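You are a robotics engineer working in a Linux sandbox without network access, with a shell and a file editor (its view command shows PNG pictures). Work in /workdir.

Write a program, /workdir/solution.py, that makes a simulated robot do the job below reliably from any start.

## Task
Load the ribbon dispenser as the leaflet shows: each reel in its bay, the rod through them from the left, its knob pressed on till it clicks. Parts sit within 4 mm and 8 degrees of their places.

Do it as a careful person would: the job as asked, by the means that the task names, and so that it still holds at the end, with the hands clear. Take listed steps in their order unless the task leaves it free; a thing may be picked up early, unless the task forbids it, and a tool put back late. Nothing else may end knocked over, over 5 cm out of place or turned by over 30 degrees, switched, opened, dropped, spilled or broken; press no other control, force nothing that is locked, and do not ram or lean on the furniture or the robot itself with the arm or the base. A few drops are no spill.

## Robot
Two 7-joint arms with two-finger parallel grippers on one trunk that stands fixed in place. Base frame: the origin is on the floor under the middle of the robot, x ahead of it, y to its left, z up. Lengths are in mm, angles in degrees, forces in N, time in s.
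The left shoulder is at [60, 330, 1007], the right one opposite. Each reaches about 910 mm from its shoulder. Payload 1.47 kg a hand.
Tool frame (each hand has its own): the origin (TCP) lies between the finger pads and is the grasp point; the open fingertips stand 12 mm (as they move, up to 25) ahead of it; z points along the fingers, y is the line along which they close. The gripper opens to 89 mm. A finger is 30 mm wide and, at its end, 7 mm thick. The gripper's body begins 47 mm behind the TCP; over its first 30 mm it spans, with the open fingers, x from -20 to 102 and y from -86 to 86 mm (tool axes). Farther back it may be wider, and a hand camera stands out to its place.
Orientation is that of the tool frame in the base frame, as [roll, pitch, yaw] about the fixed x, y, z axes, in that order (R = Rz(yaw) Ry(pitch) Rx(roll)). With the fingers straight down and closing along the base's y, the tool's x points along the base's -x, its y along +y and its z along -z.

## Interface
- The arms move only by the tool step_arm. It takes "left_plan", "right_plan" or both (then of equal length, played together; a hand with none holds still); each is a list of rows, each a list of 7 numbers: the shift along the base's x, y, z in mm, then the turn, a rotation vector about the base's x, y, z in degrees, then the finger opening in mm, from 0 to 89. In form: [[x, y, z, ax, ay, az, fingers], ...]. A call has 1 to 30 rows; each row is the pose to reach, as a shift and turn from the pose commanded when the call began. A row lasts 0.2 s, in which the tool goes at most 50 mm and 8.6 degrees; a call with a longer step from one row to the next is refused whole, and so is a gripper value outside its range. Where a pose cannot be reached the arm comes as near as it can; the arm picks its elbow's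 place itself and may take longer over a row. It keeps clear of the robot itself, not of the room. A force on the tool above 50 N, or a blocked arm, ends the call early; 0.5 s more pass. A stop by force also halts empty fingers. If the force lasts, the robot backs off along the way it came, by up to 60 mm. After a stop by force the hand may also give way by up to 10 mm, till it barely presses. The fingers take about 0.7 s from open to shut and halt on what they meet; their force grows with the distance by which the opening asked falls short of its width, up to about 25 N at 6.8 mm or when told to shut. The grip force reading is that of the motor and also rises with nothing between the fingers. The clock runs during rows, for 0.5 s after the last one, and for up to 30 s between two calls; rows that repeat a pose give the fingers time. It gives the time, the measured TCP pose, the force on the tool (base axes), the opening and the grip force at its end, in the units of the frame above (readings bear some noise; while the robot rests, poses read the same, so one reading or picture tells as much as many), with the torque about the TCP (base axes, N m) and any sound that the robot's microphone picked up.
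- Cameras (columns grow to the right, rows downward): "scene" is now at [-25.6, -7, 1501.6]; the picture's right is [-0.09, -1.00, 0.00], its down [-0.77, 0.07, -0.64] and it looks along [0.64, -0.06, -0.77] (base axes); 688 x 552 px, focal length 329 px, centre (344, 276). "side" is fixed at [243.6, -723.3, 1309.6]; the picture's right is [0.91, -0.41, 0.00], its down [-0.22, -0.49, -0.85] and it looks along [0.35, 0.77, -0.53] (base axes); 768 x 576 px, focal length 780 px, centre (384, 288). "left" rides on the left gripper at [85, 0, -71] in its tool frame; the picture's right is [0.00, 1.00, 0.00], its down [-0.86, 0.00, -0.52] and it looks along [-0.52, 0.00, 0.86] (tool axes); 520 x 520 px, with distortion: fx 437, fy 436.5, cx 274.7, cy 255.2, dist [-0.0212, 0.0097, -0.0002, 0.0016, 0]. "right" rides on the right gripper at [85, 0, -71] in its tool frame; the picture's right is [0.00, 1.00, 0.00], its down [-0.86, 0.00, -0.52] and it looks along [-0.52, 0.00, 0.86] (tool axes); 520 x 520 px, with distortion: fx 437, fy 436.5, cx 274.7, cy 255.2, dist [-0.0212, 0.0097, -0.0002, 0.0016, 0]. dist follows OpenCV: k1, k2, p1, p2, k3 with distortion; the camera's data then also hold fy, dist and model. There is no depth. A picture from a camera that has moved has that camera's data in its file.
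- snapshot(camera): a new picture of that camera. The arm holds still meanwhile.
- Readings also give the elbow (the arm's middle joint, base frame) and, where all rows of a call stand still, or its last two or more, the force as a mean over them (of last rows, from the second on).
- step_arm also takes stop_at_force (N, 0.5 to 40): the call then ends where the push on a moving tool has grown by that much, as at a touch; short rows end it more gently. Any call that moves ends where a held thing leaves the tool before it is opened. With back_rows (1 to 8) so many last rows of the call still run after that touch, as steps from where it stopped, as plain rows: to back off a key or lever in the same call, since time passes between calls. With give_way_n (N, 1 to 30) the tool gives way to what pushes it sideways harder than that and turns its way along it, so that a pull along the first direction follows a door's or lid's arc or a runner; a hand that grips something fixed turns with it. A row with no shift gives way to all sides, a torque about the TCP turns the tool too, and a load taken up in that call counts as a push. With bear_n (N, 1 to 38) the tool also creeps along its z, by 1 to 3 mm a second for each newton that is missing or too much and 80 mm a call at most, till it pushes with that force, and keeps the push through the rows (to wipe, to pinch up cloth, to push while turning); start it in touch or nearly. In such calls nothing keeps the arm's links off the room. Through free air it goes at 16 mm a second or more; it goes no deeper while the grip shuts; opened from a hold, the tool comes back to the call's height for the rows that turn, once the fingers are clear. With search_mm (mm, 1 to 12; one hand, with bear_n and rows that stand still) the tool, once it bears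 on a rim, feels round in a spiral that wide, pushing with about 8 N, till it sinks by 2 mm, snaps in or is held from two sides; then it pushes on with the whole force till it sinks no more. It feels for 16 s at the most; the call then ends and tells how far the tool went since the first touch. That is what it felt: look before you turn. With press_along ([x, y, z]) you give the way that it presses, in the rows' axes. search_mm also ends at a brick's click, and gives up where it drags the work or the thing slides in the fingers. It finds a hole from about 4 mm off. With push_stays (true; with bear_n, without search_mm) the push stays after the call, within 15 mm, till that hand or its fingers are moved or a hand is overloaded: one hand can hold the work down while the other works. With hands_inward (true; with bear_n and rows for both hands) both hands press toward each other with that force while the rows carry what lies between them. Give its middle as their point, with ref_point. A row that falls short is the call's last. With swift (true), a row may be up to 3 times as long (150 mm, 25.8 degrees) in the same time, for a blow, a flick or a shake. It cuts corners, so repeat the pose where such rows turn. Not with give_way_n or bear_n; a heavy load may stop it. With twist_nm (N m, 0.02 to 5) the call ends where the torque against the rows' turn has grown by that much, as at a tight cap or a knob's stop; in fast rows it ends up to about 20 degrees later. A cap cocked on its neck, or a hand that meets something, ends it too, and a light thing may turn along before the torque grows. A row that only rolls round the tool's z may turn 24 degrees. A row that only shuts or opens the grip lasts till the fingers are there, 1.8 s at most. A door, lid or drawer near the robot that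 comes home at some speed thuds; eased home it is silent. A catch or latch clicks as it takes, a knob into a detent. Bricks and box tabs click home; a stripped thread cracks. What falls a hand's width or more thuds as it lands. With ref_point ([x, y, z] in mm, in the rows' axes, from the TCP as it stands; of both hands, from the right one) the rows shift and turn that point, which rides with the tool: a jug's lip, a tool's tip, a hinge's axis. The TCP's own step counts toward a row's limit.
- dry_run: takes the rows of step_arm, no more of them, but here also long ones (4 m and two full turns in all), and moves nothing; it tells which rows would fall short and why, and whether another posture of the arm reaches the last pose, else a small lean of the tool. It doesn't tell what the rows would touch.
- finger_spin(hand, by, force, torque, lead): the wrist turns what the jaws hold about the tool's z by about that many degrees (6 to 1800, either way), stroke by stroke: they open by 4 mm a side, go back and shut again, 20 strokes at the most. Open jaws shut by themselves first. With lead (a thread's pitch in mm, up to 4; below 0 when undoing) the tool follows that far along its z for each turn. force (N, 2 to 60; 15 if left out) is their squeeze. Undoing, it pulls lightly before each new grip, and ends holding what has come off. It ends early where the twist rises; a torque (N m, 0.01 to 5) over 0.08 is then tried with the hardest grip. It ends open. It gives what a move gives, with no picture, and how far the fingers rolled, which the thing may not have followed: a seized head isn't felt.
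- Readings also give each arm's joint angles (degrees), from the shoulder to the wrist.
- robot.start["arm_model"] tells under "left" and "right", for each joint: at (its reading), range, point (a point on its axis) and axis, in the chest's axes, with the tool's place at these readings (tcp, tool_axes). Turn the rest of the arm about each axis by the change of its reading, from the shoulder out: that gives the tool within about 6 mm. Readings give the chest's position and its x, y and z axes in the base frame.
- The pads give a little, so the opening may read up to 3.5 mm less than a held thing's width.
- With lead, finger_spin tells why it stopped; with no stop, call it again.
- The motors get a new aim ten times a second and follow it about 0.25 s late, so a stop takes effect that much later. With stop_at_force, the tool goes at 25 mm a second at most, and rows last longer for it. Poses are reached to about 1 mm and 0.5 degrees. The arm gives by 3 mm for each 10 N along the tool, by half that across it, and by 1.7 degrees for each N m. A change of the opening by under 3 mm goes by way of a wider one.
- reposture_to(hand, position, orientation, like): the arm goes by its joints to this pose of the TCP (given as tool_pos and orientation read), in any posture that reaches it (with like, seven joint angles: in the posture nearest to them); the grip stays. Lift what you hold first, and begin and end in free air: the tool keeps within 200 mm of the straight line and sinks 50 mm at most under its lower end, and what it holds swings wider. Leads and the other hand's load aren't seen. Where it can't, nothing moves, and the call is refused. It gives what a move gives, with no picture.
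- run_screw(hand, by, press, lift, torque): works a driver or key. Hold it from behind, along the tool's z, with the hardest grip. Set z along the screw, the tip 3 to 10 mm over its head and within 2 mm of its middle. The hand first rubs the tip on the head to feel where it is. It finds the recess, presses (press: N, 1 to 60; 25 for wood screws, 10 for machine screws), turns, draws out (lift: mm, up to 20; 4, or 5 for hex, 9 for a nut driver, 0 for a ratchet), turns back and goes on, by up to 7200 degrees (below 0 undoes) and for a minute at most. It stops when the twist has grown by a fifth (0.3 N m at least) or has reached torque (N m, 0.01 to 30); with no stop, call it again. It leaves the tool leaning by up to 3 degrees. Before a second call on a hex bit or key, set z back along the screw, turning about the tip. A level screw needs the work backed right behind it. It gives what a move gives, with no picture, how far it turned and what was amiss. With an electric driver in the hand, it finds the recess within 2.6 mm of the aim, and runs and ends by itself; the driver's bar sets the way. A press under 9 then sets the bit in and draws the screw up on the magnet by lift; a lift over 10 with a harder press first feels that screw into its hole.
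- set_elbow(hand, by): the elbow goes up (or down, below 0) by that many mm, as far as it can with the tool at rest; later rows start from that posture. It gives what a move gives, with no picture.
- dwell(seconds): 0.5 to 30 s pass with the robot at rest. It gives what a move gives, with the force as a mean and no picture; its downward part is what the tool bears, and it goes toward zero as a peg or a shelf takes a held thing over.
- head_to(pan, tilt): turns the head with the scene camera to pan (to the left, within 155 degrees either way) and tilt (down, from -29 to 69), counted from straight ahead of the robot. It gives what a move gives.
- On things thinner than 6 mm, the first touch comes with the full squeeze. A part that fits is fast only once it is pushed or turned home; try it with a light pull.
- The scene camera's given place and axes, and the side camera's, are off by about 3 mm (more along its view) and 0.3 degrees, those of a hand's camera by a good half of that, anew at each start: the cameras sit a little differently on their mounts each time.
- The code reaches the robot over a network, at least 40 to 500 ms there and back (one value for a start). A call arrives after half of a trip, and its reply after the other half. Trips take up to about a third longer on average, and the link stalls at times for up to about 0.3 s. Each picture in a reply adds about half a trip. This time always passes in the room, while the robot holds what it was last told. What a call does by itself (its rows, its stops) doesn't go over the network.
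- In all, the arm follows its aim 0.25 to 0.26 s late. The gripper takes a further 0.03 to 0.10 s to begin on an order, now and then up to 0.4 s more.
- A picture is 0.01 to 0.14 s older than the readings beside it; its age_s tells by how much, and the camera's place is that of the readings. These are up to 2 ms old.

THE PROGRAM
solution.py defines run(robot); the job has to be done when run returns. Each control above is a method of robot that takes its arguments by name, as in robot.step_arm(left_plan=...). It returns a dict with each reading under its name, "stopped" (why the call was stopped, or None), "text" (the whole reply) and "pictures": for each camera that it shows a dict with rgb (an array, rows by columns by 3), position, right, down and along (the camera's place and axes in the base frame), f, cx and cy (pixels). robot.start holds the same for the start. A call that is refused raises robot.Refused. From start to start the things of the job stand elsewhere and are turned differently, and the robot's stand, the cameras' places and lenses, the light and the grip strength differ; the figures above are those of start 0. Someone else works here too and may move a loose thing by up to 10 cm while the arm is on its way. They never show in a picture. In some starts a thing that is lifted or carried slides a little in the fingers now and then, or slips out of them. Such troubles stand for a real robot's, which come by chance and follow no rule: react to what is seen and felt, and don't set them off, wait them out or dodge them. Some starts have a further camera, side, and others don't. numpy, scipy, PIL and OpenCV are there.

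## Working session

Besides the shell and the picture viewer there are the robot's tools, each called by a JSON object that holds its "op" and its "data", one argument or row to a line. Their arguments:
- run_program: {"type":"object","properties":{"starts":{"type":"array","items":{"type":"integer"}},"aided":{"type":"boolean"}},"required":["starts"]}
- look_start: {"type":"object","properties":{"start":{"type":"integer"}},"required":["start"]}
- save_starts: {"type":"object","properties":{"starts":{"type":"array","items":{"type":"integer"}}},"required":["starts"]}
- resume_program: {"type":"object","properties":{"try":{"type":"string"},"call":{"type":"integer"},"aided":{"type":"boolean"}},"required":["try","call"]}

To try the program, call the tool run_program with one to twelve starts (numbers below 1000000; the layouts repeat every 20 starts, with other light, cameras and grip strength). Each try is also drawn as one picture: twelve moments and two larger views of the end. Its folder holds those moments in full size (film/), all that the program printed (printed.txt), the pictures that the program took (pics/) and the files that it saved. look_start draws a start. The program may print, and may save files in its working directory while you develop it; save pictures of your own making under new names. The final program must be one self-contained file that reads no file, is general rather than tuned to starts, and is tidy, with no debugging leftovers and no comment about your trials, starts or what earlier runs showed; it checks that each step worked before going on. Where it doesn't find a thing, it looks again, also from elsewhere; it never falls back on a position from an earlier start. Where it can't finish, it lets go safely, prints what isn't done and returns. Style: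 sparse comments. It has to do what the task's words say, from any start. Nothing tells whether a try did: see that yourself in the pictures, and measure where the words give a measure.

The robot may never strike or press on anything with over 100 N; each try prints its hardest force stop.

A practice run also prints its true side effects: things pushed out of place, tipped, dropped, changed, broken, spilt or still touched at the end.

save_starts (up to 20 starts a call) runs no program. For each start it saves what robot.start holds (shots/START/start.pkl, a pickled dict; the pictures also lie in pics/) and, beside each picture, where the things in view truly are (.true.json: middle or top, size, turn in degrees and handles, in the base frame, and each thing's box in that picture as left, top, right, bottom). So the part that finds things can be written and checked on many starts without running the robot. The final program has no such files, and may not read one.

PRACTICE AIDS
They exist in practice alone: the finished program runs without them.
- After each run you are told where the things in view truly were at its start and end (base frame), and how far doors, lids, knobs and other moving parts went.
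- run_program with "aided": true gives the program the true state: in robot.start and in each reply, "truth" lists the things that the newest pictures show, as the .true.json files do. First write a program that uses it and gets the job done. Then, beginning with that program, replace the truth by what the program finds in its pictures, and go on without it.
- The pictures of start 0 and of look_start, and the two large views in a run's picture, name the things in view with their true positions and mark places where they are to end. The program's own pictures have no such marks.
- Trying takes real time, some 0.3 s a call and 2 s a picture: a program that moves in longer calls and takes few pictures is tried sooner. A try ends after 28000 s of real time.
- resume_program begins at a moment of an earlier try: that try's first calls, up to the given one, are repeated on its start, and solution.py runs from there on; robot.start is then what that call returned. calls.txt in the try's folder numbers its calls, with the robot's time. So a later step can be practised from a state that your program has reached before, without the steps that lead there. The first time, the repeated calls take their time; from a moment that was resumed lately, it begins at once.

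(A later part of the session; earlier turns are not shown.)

```bash
cd /workdir; for s in 19 3 16 1 5 9; do echo == $s; grep -E -A3 "^CHAOS" runs/016_start$s/log.txt | grep CHAOS | cut -c1-80; awk '/^  /{n=$1} /^TROUBLE|^hole|^pick knob|^pulled/{print n, $0}' runs/016_start$s/log.txt | sed "s/('local.*)) (/(/" | cut -c1-160; done
```

```text
== 19
CHAOS knob [735.29 113.05 865.86]
CHAOS knob [701.07  91.38 841.03]
CHAOS knob [645.67  81.75 839.  ]
209 TROUBLE the rod slipped out of the fingers
291 hole -0.16 knob [772.28 148.71 763.95] yaw 76.73 pitch -0.19 match [0.69]  ([772.0, 149.0, 764.0], -37.0, 90)
295 pick knob [772.3  148.49 763.98] yaw 76.40 pitch 0.20 match [0.54 0.62]  ([772.0, 149.0, 764.0], -37.0, 90)
306 TROUBLE the knob slipped out of the fingers
324 hole -0.21 knob [687.44  68.11 791.96] yaw 88.05 pitch -7.97 match [0.6]  ([704.0, 82.0, 751.0], 7.0, 90)
324 TROUBLE no hand can grip the knob
346 hole -0.01 knob [704.24  81.64 751.45] yaw 97.18 pitch -2.46 match [0.53]  ([704.0, 82.0, 751.0], 7.0, 90)
350 pick knob [704.05  82.13 749.73] yaw 95.33 pitch -0.40 match [0.51 0.48]  ([704.0, 82.0, 751.0], 7.0, 90)
358 TROUBLE the knob holds fast
371 TROUBLE not in place: knob
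392 hole 0.23 knob [703.3   81.5  750.26] yaw -84.16 pitch 2.49 match [0.56]  ([703.0, 81.0, 751.0], 6.0, 90)
396 pick knob [703.39  81.48 750.21] yaw -83.46 pitch 2.27 match [0.47 0.52]  ([703.0, 81.0, 751.0], 6.0, 90)
407 TROUBLE the knob slipped out of the fingers
445 TROUBLE the knob is not where it was
461 hole 0.50 knob [718.53  67.98 753.86] yaw -83.51 pitch 45.73 match [0.48]  ([719.0, 68.0, 754.0], -4.0, 135)
465 pick knob [718.95  68.04 753.37] yaw -84.08 pitch 45.58 match [0.54 0.52]  ([719.0, 68.0, 754.0], -4.0, 135)
475 TROUBLE the knob slipped out of the fingers
497 hole 0.48 knob [679.21  67.73 751.74] yaw 44.46 pitch 87.92 match [0.46]  ([679.0, 67.0, 752.0], 30.0, 180)
501 pick knob [678.84  66.35 753.36] yaw 91.22 pitch 78.71 match [0.48 0.38]  ([679.0, 67.0, 752.0], 30.0, 180)
501 TROUBLE the knob cannot be gripped as planned
517 hole -0.38 knob [679.07  67.28 752.15] yaw -133.88 pitch -87.88 match [0.41]  ([679.0, 67.0, 752.0], 30.0, 180)
521 pick knob [679.92  67.88 752.29] yaw 1.12 pitch -81.62 match [0.51 0.3 ]  ([679.0, 67.0, 752.0], 30.0, 180)
547 hole 0.36 knob [616.02  80.48 751.18] yaw 168.70 pitch 2.15 match [0.56]  ([616.0, 81.0, 751.0], -101.0, 90)
551 pick knob [616.34  80.58 750.9 ] yaw 168.54 pitch 3.65 match [0.48 0.41]  ([616.0, 81.0, 751.0], -101.0, 90)
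561 hole 0.78 knob [ 680.64 -115.4   808.03] yaw 90.21 pitch -3.67 match [0.64] ([681.0, -116.0, 807.0], 176.0, 86)
584 pulled [69.13 -0.94 52.3 ] True
== 3
CHAOS knob [636.66 -83.48 860.34]
242 hole -0.13 knob [733.97 252.72 763.57] yaw 111.69 pitch -1.02 match [0.65]  ([734.0, 252.0, 764.0], 20.0, 90)
247 pick knob [733.89 252.52 764.14] yaw 112.05 pitch -0.18 match [0.69 0.65]  ([734.0, 252.0, 764.0], 20.0, 90)
273 hole -0.17 knob [601.87 115.48 751.03] yaw -10.49 pitch -0.65 match [0.63]  ([602.0, 116.0, 751.0], 80.0, 90)
278 pick knob [601.65 115.81 751.58] yaw -10.02 pitch 0.15 match [0.49 0.63]  ([602.0, 116.0, 751.0], 80.0, 90)
286 TROUBLE the knob slipped out of the fingers
301 hole -0.10 knob [640.67 -78.68 753.56] yaw 67.17 pitch -89.17 match [0.44]  ([641.0, -80.0, 752.0], -126.0, 0)
306 pick knob [641.56 -79.11 752.33] yaw -110.42 pitch -89.33 match [0.55 0.4 ]  ([641.0, -80.0, 752.0], -126.0, 0)
317 hole -0.20 knob [640.27 -93.47 806.27] yaw 90.07 pitch -1.18 match [0.64] ([641.0, -93.0, 806.0], 1.0, 89)
336 pulled [68.86  0.65 51.96] True
== 16
CHAOS knob [667.7  167.08 821.45]
CHAOS knob [669.3  211.61 829.25]
CHAOS knob [628.38 155.91 824.78]
65 TROUBLE the red reel slipped out of the fingers
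278 hole -0.13 knob [708.92 196.06 764.09] yaw 87.48 pitch -0.66 match [0.6]  ([709.0, 196.0, 764.0], -19.0, 90)
283 pick knob [708.67 196.19 763.52] yaw 87.29 pitch -0.12 match [0.65 0.64]  ([709.0, 196.0, 764.0], -19.0, 90)
293 TROUBLE the knob slipped out of the fingers
313 hole 0.50 knob [677.17 214.46 758.23] yaw -106.13 pitch -0.12 match [0.61]  ([677.0, 214.0, 759.0], 164.0, 90)
317 pick knob [677.05 214.4  758.44] yaw -106.13 pitch 0.06 match [0.55 0.59]  ([677.0, 214.0, 759.0], 164.0, 90)
320 TROUBLE the fingers met something at the knob
336 hole 0.51 knob [676.86 214.   758.93] yaw -106.05 pitch 0.18 match [0.6]  ([677.0, 214.0, 759.0], 164.0, 90)
341 pick knob [676.46 213.85 759.17] yaw -105.97 pitch -0.24 match [0.64 0.62]  ([677.0, 214.0, 759.0], 164.0, 90)
349 TROUBLE the left arm was stopped
352 TROUBLE the left arm was stopped on its way
369 hole 0.48 knob [676.55 214.02 758.89] yaw -106.10 pitch 0.24 match [0.59]  ([677.0, 214.0, 759.0], 163.0, 90)
374 pick knob [676.28 213.96 758.79] yaw -106.07 pitch -0.66 match [0.63 0.62]  ([677.0, 214.0, 759.0], 163.0, 90)
390 TROUBLE the knob slipped out of the fingers
408 hole 0.55 knob [671.36 214.7  758.91] yaw -107.90 pitch -0.12 match [0.62]  ([672.0, 215.0, 759.0], -18.0, 90)
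412 pick knob [671.54 214.92 758.75] yaw -107.79 pitch -0.21 match [0.57 0.62]  ([672.0, 215.0, 759.0], -18.0, 90)
422 TROUBLE the knob slipped out of the fingers
443 hole -0.15 knob [589.91  95.17 751.57] yaw -10.38 pitch -1.49 match [0.52]  ([591.0, 95.0, 751.0], -100.0, 90)
447 pick knob [590.58  94.52 750.2 ] yaw -10.50 pitch -1.72 match [0.42 0.51]  ([591.0, 95.0, 751.0], -100.0, 90)
457 hole -0.19 knob [634.47 -96.66 807.26] yaw 90.31 pitch 2.94 match [0.55] ([634.0, -98.0, 807.0], 1.0, 91)
464 TROUBLE the stand is not where it was
495 hole -0.14 knob [589.83  94.99 750.88] yaw -10.77 pitch -1.10 match [0.5]  ([590.0, 95.0, 751.0], -101.0, 90)
499 pick knob [590.25  94.75 749.81] yaw -10.48 pitch -1.24 match [0.48 0.51]  ([590.0, 95.0, 751.0], -101.0, 90)
509 hole -0.20 knob [633.54 -95.37 809.81] yaw 90.43 pitch 3.59 match [0.55] ([634.0, -96.0, 810.0], 1.0, 92)
516 TROUBLE the stand is not where it was
548 hole 0.39 knob [ 617.38 -136.85  750.28] yaw 50.11 pitch 1.44 match [0.49]  ([618.0, -137.0, 751.0], -40.0, 90)
552 pick knob [ 617.39 -136.93  750.47] yaw 49.54 pitch 2.39 match [0.51 0.38]  ([618.0, -137.0, 751.0], -40.0, 90)
560 hole 0.76 knob [634.72 -96.36 807.86] yaw 90.56 pitch -2.41 match [0.64] ([635.0, -96.0, 807.0], 0.0, 88)
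585 pulled [67.93 -0.48 52.17] True
== 1
24 TROUBLE the stand is not where it was
257 hole 0.30 knob [528.18 201.84 763.6 ] yaw 87.61 pitch 0.04 match [0.64]  ([528.0, 202.0, 764.0], -5.0, 90)
261 pick knob [527.81 202.18 764.4 ] yaw 87.69 pitch 0.04 match [0.65 0.64]  ([528.0, 202.0, 764.0], -5.0, 90)
270 hole 0.85 knob [530.6  -79.51 806.42] yaw 90.41 pitch -0.21 match [0.69] ([531.0, -80.0, 806.0], -19.0, 90)
297 pulled [65.84  0.09 51.39] True
== 5
CHAOS knob [ 588.24 -176.86  860.69]
CHAOS knob [ 608.01 -238.23  821.06]
24 TROUBLE the stand is not where it was
258 hole 0.48 knob [655.08  62.72 763.91] yaw 101.35 pitch 0.03 match [0.7]  ([655.0, 63.0, 764.0], -5.0, 90)
262 pick knob [655.12  62.4  764.35] yaw 101.16 pitch -1.86 match [0.65 0.58]  ([655.0, 63.0, 764.0], -5.0, 90)
270 TROUBLE the knob slipped out of the fingers
284 hole -0.21 knob [ 620.57 -179.52  750.37] yaw -88.01 pitch -2.09 match [0.53]  ([621.0, -179.0, 751.0], -177.0, 90)
288 pick knob [ 620.52 -179.73  750.11] yaw -87.56 pitch -0.33 match [0.59 0.61]  ([621.0, -179.0, 751.0], -177.0, 90)
298 hole -0.18 knob [ 580.73 -187.62  805.75] yaw 90.76 pitch 1.62 match [0.65] ([581.0, -188.0, 805.0], 1.0, 90)
305 TROUBLE the stand is not where it was
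335 hole -0.12 knob [ 620.56 -177.63  750.49] yaw -88.14 pitch -2.06 match [0.55]  ([621.0, -178.0, 751.0], -178.0, 90)
339 pick knob [ 620.55 -178.15  749.4 ] yaw -88.12 pitch -0.88 match [0.61 0.57]  ([621.0, -178.0, 751.0], -178.0, 90)
350 hole -0.17 knob [ 582.68 -188.47  808.76] yaw 91.50 pitch 2.73 match [0.63] ([583.0, -189.0, 808.0], 8.0, 92)
358 TROUBLE the stand is not where it was
388 hole -0.11 knob [ 620.22 -175.71  750.47] yaw -88.56 pitch -2.10 match [0.56]  ([621.0, -176.0, 751.0], -178.0, 90)
392 pick knob [ 620.49 -176.11  749.52] yaw -88.35 pitch -1.55 match [0.55 0.58]  ([621.0, -176.0, 751.0], -178.0, 90)
403 TROUBLE the knob slipped out of the fingers
418 hole -0.15 knob [ 612.2  -237.59  751.04] yaw -148.22 pitch -0.80 match [0.61]  ([612.0, -237.0, 751.0], 121.0, 90)
423 pick knob [ 612.03 -237.26  751.15] yaw -147.86 pitch 1.16 match [0.56 0.48]  ([612.0, -237.0, 751.0], 121.0, 90)
432 hole 0.87 knob [ 582.73 -189.93  806.95] yaw 89.93 pitch -0.98 match [0.64] ([583.0, -190.0, 806.0], 0.0, 89)
455 pulled [66.5   0.46 52.07] True
== 9
CHAOS knob [538.2  -21.2  858.18]
236 hole -0.14 knob [632.8  177.87 763.43] yaw 91.70 pitch -0.49 match [0.68]  ([633.0, 178.0, 764.0], -8.0, 90)
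241 pick knob [632.65 177.52 764.09] yaw 91.65 pitch -0.21 match [0.65 0.65]  ([633.0, 178.0, 764.0], -8.0, 90)
269 hole 0.54 knob [519.77  72.38 751.12] yaw 20.33 pitch 1.52 match [0.66]  ([520.0, 72.0, 751.0], 110.0, 90)
273 pick knob [519.71  72.36 751.33] yaw 19.91 pitch 3.08 match [0.57 0.5 ]  ([520.0, 72.0, 751.0], 110.0, 90)
281 TROUBLE the knob slipped out of the fingers
296 TROUBLE the knob is not where it was
310 hole 0.15 knob [545.79  -0.71 765.21] yaw 41.24 pitch 2.43 match [0.73]  ([546.0, -1.0, 765.0], 125.0, 92)
310 TROUBLE no hand can grip the knob
326 hole 0.18 knob [545.41  -0.85 765.2 ] yaw 41.24 pitch 2.11 match [0.71]  ([546.0, -1.0, 765.0], 125.0, 92)
326 TROUBLE no hand can grip the knob
342 hole -0.04 knob [545.48  -0.93 765.04] yaw -138.73 pitch -1.72 match [0.71]  ([546.0, -1.0, 765.0], 125.0, 92)
342 TROUBLE no hand can grip the knob
358 hole 0.32 knob [545.34  -0.89 765.06] yaw 41.43 pitch 1.82 match [0.7]  ([546.0, -1.0, 765.0], 125.0, 92)
358 TROUBLE no hand can grip the knob
374 hole 0.31 knob [545.55  -1.08 764.84] yaw 41.48 pitch 2.14 match [0.72]  ([546.0, -1.0, 765.0], 125.0, 92)
374 TROUBLE no hand can grip the knob
390 hole 0.31 knob [545.43  -0.99 765.32] yaw 41.40 pitch 2.12 match [0.69]  ([546.0, -1.0, 765.0], 125.0, 92)
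390 TROUBLE no hand can grip the knob
407 hole 0.32 knob [545.71  -0.84 765.14] yaw 41.20 pitch 2.16 match [0.7]  ([546.0, -1.0, 765.0], 125.0, 92)
407 TROUBLE no hand can grip the knob
423 hole 0.34 knob [545.34  -0.94 765.2 ] yaw 41.35 pitch 0.37 match [0.68]  ([546.0, -1.0, 765.0], 125.0, 92)
423 TROUBLE no hand can grip the knob
```

```bash
cd /workdir && awk '/^  /{n=$1} n>=317 && n<=353' runs/016_start16/log.txt | grep -v "snapshot\|verify" | sed "s/('local.*)) (/(/" | cut -c1-260 | grep -v "^track" ; echo; awk '/^  /{n=$1} (n>=456 && n<=464)' runs/016_start16/log.txt | grep -E "^track stand"; awk '/^  /{n=$1} (n>=297 && n<=305)' runs/016_start5/log.txt | grep -E "^track stand"; ls runs/016_start16 | grep -E "^o(464|457|341)"; ls runs/016_start5 | grep -E "^o(305)"
```

```text
pick knob [677.05 214.4  758.44] yaw -106.13 pitch 0.06 match [0.55 0.59]  ([677.0, 214.0, 759.0], 164.0, 90)
  318 677.1 left n3 [ -0.1  -0.1 -15.8  -0.1   0.1   0.1  44. ]  -> [676.8, 214.7, 811.1] F [-0.19, -0.2, -0.38] gap 43.9 J [ 13  86 -90]  
  319 679.8 left n9 [  0.3  -0.3 -32.7   0.    0.    0.   44. ] 4 -> [677.3, 214.1, 782.0] F [-0.5, 1.5, 1.8] gap 43.7 J [ 13  86 -89] stopped in row 9 (left hand): the force on the tool changed by as much as was asked; the commanded pose now lies on the row's
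  320 681.2 left n4 [-0.2  0.3 44.4 -0.1 -0.1  0.2 44. ]  -> [676.8, 214.4, 826.5] F [0.18, 0.12, 0.21] gap 43.9 J [ 14  85 -89]  
TROUBLE the fingers met something at the knob
  321 682.3 left n3 [-0.1  0.   0.  -0.1 -0.   0.1 44. ]  -> [676.8, 214.4, 826.3] F [-0.03, -0.47, -0.23] gap 43.9 J [ 14  85 -89]  
  322 683.5 right n3 [-0.4  0.3  0.1 -0.1 -0.1  0.  89. ]  -> [349.2, -429.6, 1030.2] F [0.32, -0.12, 0.54] gap 88.8 J [ -8 137 -84]  
  323 684.9 left n4 [ 0.   0.  31.7  0.   0.   0.  44. ]  -> [676.9, 214.0, 857.5] F [0.57, -0.16, -0.11] gap 43.9 J [ 14  84 -90]  
  324 689.2 left n18 [-326.8  215.8  172.2    0.1    0.1   36.    44. ]  -> [349.2, 430.1, 1029.8] F [0.0, 0.4, 0.14] gap 43.9 J [ -1 138 -89]  
  325 694.3 right n22 [ 262.7  456.7 -138.8   -1.     0.2   60.    89. ]  -> [611.7, 27.5, 890.9] F [0.03, 0.5, -0.07] gap 88.8 J [ 15  70 -91]  
  328 702.2 right n22 [-261.8 -457.3  138.8    1.     0.2  -60.1   89. ]  -> [349.6, -429.5, 1030.1] F [-0.32, -0.27, -0.08] gap 88.8 J [ -8 137 -84]  
  331 707.7 left n17 [ 304.7 -244.1 -144.6    1.2   -0.2  -60.1   89. ]  -> [655.2, 185.6, 886.1] F [0.15, -0.18, 0.1] gap 88.9 J [  14   87 -110]  
  334 712.5 left n10 [ 14.4  -1.4 -40.2   8.9  -4.8  23.7  89. ]  -> [669.0, 184.5, 845.4] F [-0.15, -0.24, -0.07] gap 88.9 J [  6  85 -80]  
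hole 0.51 knob [676.86 214.   758.93] yaw -106.05 pitch 0.18 match [0.6]  ([677.0, 214.0, 759.0], 164.0, 90)
  337 721.8 left n30 [  6.8  25.8   1.9  -6.3 -11.9 156.7  44. ]  -> [676.1, 210.1, 847.7] F [-0.3, 0.2, -0.1] gap 43.8 J [-17  83  54]  
  338 724.3 left n10 [ 1.   3.8 -0.3  1.3 -0.7 23.1 44. ]  -> [677.1, 214.6, 846.9] F [0.33, -0.2, 0.04] gap 43.8 J [-21  84  76]  
  339 725.9 left n5 [ -0.1  -0.3 -20.    0.    0.    0.   44. ] 6 -> [677.3, 214.6, 826.6] F [-0.2, 0.4, 0.2] gap 43.8 J [-21  85  75]  
pick knob [676.46 213.85 759.17] yaw -105.97 pitch -0.24 match [0.64 0.62]  ([677.0, 214.0, 759.0], 164.0, 90)
  342 728.5 left n3 [ -0.4  -0.2 -15.8   0.1  -0.1  -0.1  44. ]  -> [676.6, 214.4, 811.2] F [-0.05, -0.03, -0.26] gap 43.8 J [-20  86  75]  
  343 730.9 left n9 [ -0.1  -0.5 -32.    0.    0.    0.   44. ] 4 -> [677.0, 213.1, 781.8] F [0.4, -0.1, 2.5] gap 44.1 J [-20  87  75]  
  344 731.9 left n2 [-0.4  0.5 -1.8  0.1  0.3 -0.1 44. ]  -> [677.4, 213.2, 781.6] F [0.4, -1.6, 5.4] gap 44.1 J [-20  86  74]  
  345 732.8 left n2 [-0.7  0.5 -1.7  0.   0.3  0.2 44. ]  -> [677.6, 213.0, 781.2] F [1.7, -0.3, 7.3] gap 44.3 J [-20  86  74]  
  346 733.8 left n2 [-0.8  0.6 -1.4  0.2  0.3 -0.  44. ]  -> [677.2, 213.2, 781.3] F [1.3, -2.1, 8.1] gap 44.3 J [-20  86  74]  
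  347 734.7 left n2 [-0.5  0.5 -1.5  0.1  0.3 -0.  44. ]  -> [677.9, 213.1, 781.2] F [2.4, -2.9, 9.6] gap 44.8 J [-19  86  74]  
  348 735.7 left n2 [-1.   0.5 -1.4  0.2  0.   0.1 44. ]  -> [677.9, 213.0, 780.8] F [3.0, -2.1, 11.8] gap 44.8 J [-20  86  74]  
  349 736.6 left n2 [-1.   0.6 -1.1  0.1  0.2  0.1 44. ]  -> [677.5, 213.2, 781.1] F [2.0, -3.3, 12.6] gap 44.8 J [-20  86  74]  
TROUBLE the left arm was stopped
  350 737.8 left n3 [ 0.  0.  0.  0.  0.  0. 44.]  -> [677.5, 213.2, 781.1] F [2.2, -2.71, 12.31] gap 44.8 J [-20  86  74]  
  351 739.0 right n3 [-0.4  0.1 -0.  -0.1 -0.1 -0.  89. ]  -> [349.4, -429.6, 1030.0] F [0.17, -0.55, 0.12] gap 88.8 J [ -8 137 -84]  
  352 740.5 left n5 [ 0.   0.  77.1  0.   0.  -0.  44. ]  -> [672.2, 217.0, 848.1] F [-0.01, 0.26, -0.08] gap 43.5 J [-22  84  76]  
TROUBLE the left arm was stopped on its way
  353 741.7 left n3 [ 0.  0.  0.  0.  0.  0. 44.]  -> [672.1, 216.9, 847.9] F [0.11, 0.09, 0.1] gap 43.5 J [-22  84  76]  

track stand [634.35   1.36 740.  ] yaw -90.22 pitch 0.00 match [0.62]  ([634.0, -1.0, 774.0], -90.0, 0)
track stand [639.42   1.19 740.  ] yaw -95.78 pitch 0.00 match [0.]  ([634.0, -1.0, 774.0], -90.0, 0)
track stand [577.95 -91.17 740.  ] yaw -86.04 pitch -0.00 match [0.61]  ([582.0, -92.0, 774.0], -90.0, 0)
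track stand [577.88 -90.05 740.  ] yaw -89.72 pitch 0.00 match [0.]  ([582.0, -92.0, 774.0], -90.0, 0)
o341_116_track_knob.jpg
o341_117_pick_knob.jpg
o341_118_pick_knob.jpg
o457_151_track_knob.jpg
o457_152_track_stand.jpg
o457_153_hole_knob.jpg
o464_154_track_knob.jpg
o464_155_track_stand.jpg
o305_097_track_knob.jpg
o305_098_track_stand.jpg
```

```bash
cd /workdir && ls && cp -r dev dev_bak4 && wc -l dev/*.py && cat dev/p1_geom.py
```

```text
__pycache__
dev
dev_bak1
dev_bak2
dev_bak3
pics
runs
shots
solution.py
start0
tab.py
v
   113 dev/base.py
    11 dev/build.py
    22 dev/chaos.py
    15 dev/ed.py
    18 dev/fit1.py
     5 dev/fit2.py
    24 dev/fit3.py
    34 dev/fit4.py
    80 dev/fitdims.py
    65 dev/h.py
    13 dev/m.py
    48 dev/p0_dev.py
   306 dev/p1_geom.py
   292 dev/p2_see.py
   190 dev/p3_arm.py
   738 dev/p4_job.py
    11 dev/resume.py
    17 dev/sum.py
    20 dev/t1.py
    19 dev/t10.py
    20 dev/t11.py
    22 dev/t12.py
    17 dev/t13.py
    13 dev/t14.py
    13 dev/t15.py
    28 dev/t16.py
    18 dev/t17.py
    36 dev/t2.py
    20 dev/t3.py
    25 dev/t4.py
    18 dev/t5.py
     9 dev/t6.py
    18 dev/t7.py
     7 dev/t8.py
    19 dev/t9.py
    31 dev/tu.py
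    28 dev/u.py
  2383 total
"""Loads the ribbon dispenser: three reels into their bays, the rod from the left, then the knob."""
import collections
import contextlib
import functools
import itertools

import cv2
import numpy as np
from scipy.spatial import ConvexHull
from scipy.spatial.transform import Rotation

X, Y, Z = np.eye(3)
TABLE, CELL = 740.0, 4
GRID = np.arange(330, 900, CELL), np.arange(-600, 500, CELL)

# The stand's x runs from its left wall to its right one; the x of a round part is its axis.
WALL, HOLE, SEAT = 54.5, 52.0, 49.5
REEL, KNOB, SHAFT = 27.0, 11.0, 4.0
SHOULDER, TIP = 12.0, 138.5
HOME = TIP - SHOULDER


class Trouble(Exception):
    pass


def turn(v):
    return cv2.Rodrigues(np.radians(np.asarray(v, float)))[0]


def angles(R):
    return Rotation.from_matrix(R).as_rotvec(degrees=True)


def wrap(a):
    return (a + 180) % 360 - 180


def size(v):
    return np.linalg.norm(v, axis=-1)


def unit(v):
    return v / (size(v)[..., None] + 1e-9)


def heading(v):
    return np.degrees(np.arctan2(v[1], v[0]))


def between(a, b):
    return np.degrees(np.arctan2(size(np.cross(a, b)), a @ b))


def swing(a, b):
    """The least rotation that takes direction a to direction b."""
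    return turn(unit(np.cross(a, b)) * between(a, b))


def lattice(*ranges):
    return np.stack(np.meshgrid(*ranges, indexing='ij'), -1).reshape(-1, len(ranges))


CELLS = lattice(*GRID, [TABLE])


class Pose:
    def __init__(self, p=(0, 0, 0), R=np.eye(3)):
        self.p, self.R = np.array(p, float), np.array(R, float)

    def __matmul__(self, other):
        if isinstance(other, Pose):
            return Pose(self @ other.p, self.R @ other.R)
        return np.asarray(other, float) @ self.R.T + self.p

    def __add__(self, shift):
        return Pose(self.p + shift, self.R)

    def inv(self):
        return Pose(-self.p @ self.R, self.R.T)

    def nudged(self, step):
        return Pose(self.p + step[:3], turn(step[3:]) @ self.R)

    def step_to(self, other):
        return np.r_[other.p - self.p, angles(other.R @ self.R.T)]

    def near(self, other, mm, degrees):
        step = self.step_to(other)
        return size(step[:3]) < mm and size(step[3:]) < degrees

    @property
    def axis(self):
        return self.R[:, 0]

    @property
    def yaw(self):
        return heading(self.axis)


def cell(points):
    return tuple(np.searchsorted(GRID[i][:-1], points[..., i] - CELL / 2) for i in (0, 1))


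def flat(p, yaw):
    return Pose(p, turn(yaw * Z))


class Shape:
    """Convex solids, with points along the edges that a camera can see on them."""

    def __init__(self, step=2.0):
        self.step = step
        self.solids, self.cones = [], []
        self.points = self.tangents = self.corners = self.skin = self.moat = np.zeros((0, 3))

    def add(self, points, tangents):
        self.points = np.r_[self.points, points]
        self.tangents = np.r_[self.tangents, np.broadcast_to(tangents, points.shape)]

    def spread(self, a, b):
        n = max(1, int(size(b - a) / self.step + 0.3))
        return a + np.outer((np.arange(n) + 0.5) / n, b - a)

    def line(self, a, b):
        a, b = np.array(a, float), np.array(b, float)
        self.add(self.spread(a, b), unit(b - a))

    def ring(self, x, r, z=0.0, n=None):
        n = n or int(6.3 * r / self.step) + 6
        t = np.arange(n) * 2 * np.pi / n
        c, s = np.cos(t), np.sin(t)
        return np.c_[np.full(n, x), r * c, z + r * s], np.c_[0 * t, -s, c]

    def solid(self, corners):
        self.solids.append(np.unique(ConvexHull(corners).equations.round(5), axis=0))
        self.corners = np.r_[self.corners, corners]

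    def prism(self, x0, x1, outline, edges=True):
        a, b = (np.c_[np.full(len(outline), x), outline] for x in (x0, x1))
        self.solid(np.r_[a, b])
        for i in range(len(outline) if edges else 0):
            for p, q in ((a[i - 1], a[i]), (b[i - 1], b[i]), (a[i], b[i])):
                if max(p[2], q[2]) > 0:
                    self.line(p, q)

    def box(self, x0, x1, y0, y1, z0, z1, edges=True):
        self.prism(x0, x1, [(y0, z0), (y1, z0), (y1, z1), (y0, z1)], edges)

    def lathe(self, profile, rings):
        self.solid(np.vstack([self.ring(x, r, n=20)[0] for x, r in profile]))
        self.cones += list(zip(profile, profile[1:]))
        for i in rings:
            self.add(*self.ring(*profile[i]))

    def edges(self, eye):
        """Fixed edges, and the outlines of round surfaces as seen from eye."""
        points, tangents = [self.points], [self.tangents]
        for (x0, r0), (x1, r1) in self.cones:
            c = (r0 + (eye[0] - x0) * (r1 - r0) / (x1 - x0)) / (size(eye[1:]) + 1e-9)
            if abs(c) < 1:
                for t in np.arctan2(eye[2], eye[1]) + np.array([-1, 1]) * np.arccos(c):
                    out = np.array([0, np.cos(t), np.sin(t)])
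                    a, b = x0 * X + r0 * out, x1 * X + r1 * out
                    points.append(self.spread(a, b))
                    tangents.append(np.broadcast_to(unit(b - a), points[-1].shape))
        return np.vstack(points), np.vstack(tangents)

    def hides(self, eye, points, grow=-0.25):
        hidden = np.zeros(len(points), bool)
        for planes in self.solids:
            start = planes[:, :3] @ eye + planes[:, 3] - grow
            rate = (points - eye) @ planes[:, :3].T + 1e-9
            t = -start / rate
            hidden |= np.where(rate < 0, t, 0).max(1) < np.where(rate > 0, t, 1).min(1)
        return hidden

    def distance(self, points):
        return min((points @ s[:, :3].T + s[:, 3]).max(1).min() for s in self.solids)


class Body:
    """A thing of the job; one that is held or loaded rides with its carrier."""

    level, half, tilt, sure, berth, height = False, 11.0, 10, 0.42, 0.0, 50.0
    headings = 20, 50, -10, 90, -50, -90, 130, 170, -160, -130

    def __init__(self, name, step):
        self.name, self.shape = name, Shape(step)
        self.local, self.carrier, self.by_ends = None, None, False

    @property
    def pose(self):
        return self.carrier.pose @ self.local if self.carrier else self.local

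    @pose.setter
    def pose(self, pose):
        self.local = self.carrier.pose.inv() @ pose if self.carrier else pose

    @property
    def held(self):
        return bool(self.carrier) and (not isinstance(self.carrier, Body) or self.carrier.held)

    @property
    def width(self):
        return round(2 * (self.half if self.by_ends else self.radius))

    def ride(self, carrier):
        pose, self.carrier = self.pose, carrier
        self.pose = pose

    def drop(self):
        x, y, z = self.pose.p
        self.pose = flat((x, y, TABLE if self.level else min(z, TABLE + HOLE)), self.pose.yaw)


class Stand(Body):
    level, radius, middle, sure, height, tint = True, 45.0, 25.0, 0.35, 75.0, (0.21, -0.33, 0.09, 0.13)

    def __init__(self):
        super().__init__('stand', 2.5)
        s = self.shape
        s.box(-68, 68, -42, 42, 0, 13)
        for side, divider in ((-1, -23.3), (1, 15.35)):
            s.box(side * 44.5, side * WALL, -19.8, 19.8, 13, 67.7)
            rail = [(9.2, 13), (30, 13), (30, 35.3), (26.1, 35.3), (9.2, 21.1)]
            s.prism(-44.4, 44.4, np.array(rail) * (side, 1))
            s.box(divider - 1.4, divider + 1.4, -30, 30, 13, 41.7)
            for x in (44.5, WALL):
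                s.add(*s.ring(side * x, 5.8, HOLE))
        self.foot = lattice(np.linspace(-68, 68, 9), np.linspace(-42, 42, 5), [0])
        s.skin = np.r_[lattice(np.linspace(-62, 62, 9), [-36, 36], [11]),
                       lattice([-51, 51], [-14, 0, 14], [25, 66])]

    def lies(self):
        return [(turn(yaw * Z), [0.0]) for yaw in range(0, 360, 6)]


class Leaflet(Body):
    level, radius, middle, berth, tint = True, 130.0, 130.0, 11.0, (0.04, -0.08, 0.07, 0.08)

    def __init__(self):
        super().__init__('leaflet', 8.0)
        s = self.shape
        s.prism(-210, 210, [(0, 0), (143, 265), (195, 265), (195, 0)], edges=False)
        face = [(-209, 0, 1), (-209, 143, 265), (209, 143, 265), (209, 0, 1)]
        for i in range(4):
            s.line(face[i - 1], face[i])
        s.skin = np.array([(x, 143 * t, 265 * t) for x, t in lattice(np.linspace(-195, 195, 9), [0.04, 0.45, 0.95])])


class Reel(Body):
    radius, middle, sunk, berth, height = REEL, 35.0, 17.0, 1.2, 74.0

    def __init__(self, name, width, bay, tint):
        super().__init__(name, 2.5)
        self.half, self.place, self.tint = width / 2, Pose((bay, 0, SEAT)), tint
        s, inner = self.shape, self.half - 1.5
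        for side in (-1, 1):
            s.lathe(sorted([(side * self.half, REEL), (side * inner, REEL)]), [0, 1])
            for r in (5.7, 8.8, 16):
                s.add(*s.ring(side * self.half, r))
        s.lathe([(-inner, 24.2), (inner, 24.2)], [0, 1])
        s.skin = np.vstack([s.ring(x * inner, 22, n=12)[0] for x in (-1, 0, 1)])

    def lies(self):
        rolling = [(turn(yaw * Z), [27, 38, 50]) for yaw in range(0, 180, 10)]
        leaning = [(turn(yaw * Z) @ turn(pitch * Y), [30, 48, 66, 84])
                   for yaw in range(0, 360, 20) for pitch in (25, 55)]
        return rolling + leaning + [(turn(90 * Y), self.half + np.array([0, 12, 24, 42, 66]))]


class Rod(Body):
    radius, middle, sunk, tint, tilt = KNOB, 22.0, 1.5, (0.03, -0.05, 0.06, 0.08), 20
    place, headings = Pose((-WALL - SHOULDER, 0, HOLE - 0.5)), (-90, -60, -120, -30, -150, 90, 60, 120)

    def __init__(self):
        super().__init__('rod', 2.5)
        s = self.shape
        s.lathe([(-12, 7.8), (-9.3, KNOB), (9.3, KNOB), (SHOULDER, 7.8)], [0, 1, 2, 3])
        s.lathe([(SHOULDER, SHAFT), (TIP - 6.4, SHAFT), (TIP, 1.8)], [])
        s.add(*s.ring(TIP, 1.8, n=16))
        s.skin = np.r_[s.ring(-6, 7, n=6)[0], s.ring(6, 7, n=6)[0], np.outer(np.linspace(20, 130, 12), X)]
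        s.moat = np.r_[lattice(np.linspace(25, 125, 6), [-9, 9], [0]), lattice([-6, 6], [-16, 16], [0])]

    def lies(self):
        slopes = ((1.5, [12, 26, 51]), (-14, [12]), (12, [36]))
        return [(turn(yaw * Z) @ turn(pitch * Y), heights) for yaw in range(0, 360, 3) for pitch, heights in slopes]


class Knob(Body):
    """Its hole opens toward its x."""

    radius, middle, sunk, sure, tint = KNOB, 20.0, 6.0, 0.36, (-0.68, -0.03, 0.2, 0.1)
    place = flat((WALL + 13.5, 0, HOLE - 0.7), 180)

    def __init__(self):
        super().__init__('knob', 1.5)
        s = self.shape
        s.lathe([(-12, 8.1), (-9.1, KNOB), (9.1, KNOB), (12, 8.1)], [0, 1, 2, 3])
        s.skin = np.r_[s.ring(-8, 8.5, n=8)[0], s.ring(8, 8.5, n=8)[0]]

    def lies(self):
        rolling = [(turn(yaw * Z), [11, 23, 51]) for yaw in range(0, 180, 15)]
        leaning = [(turn(yaw * Z) @ turn(45 * Y), [14]) for yaw in range(0, 360, 20)]
        return rolling + leaning + [(turn(90 * Y), [12, 22])]
```

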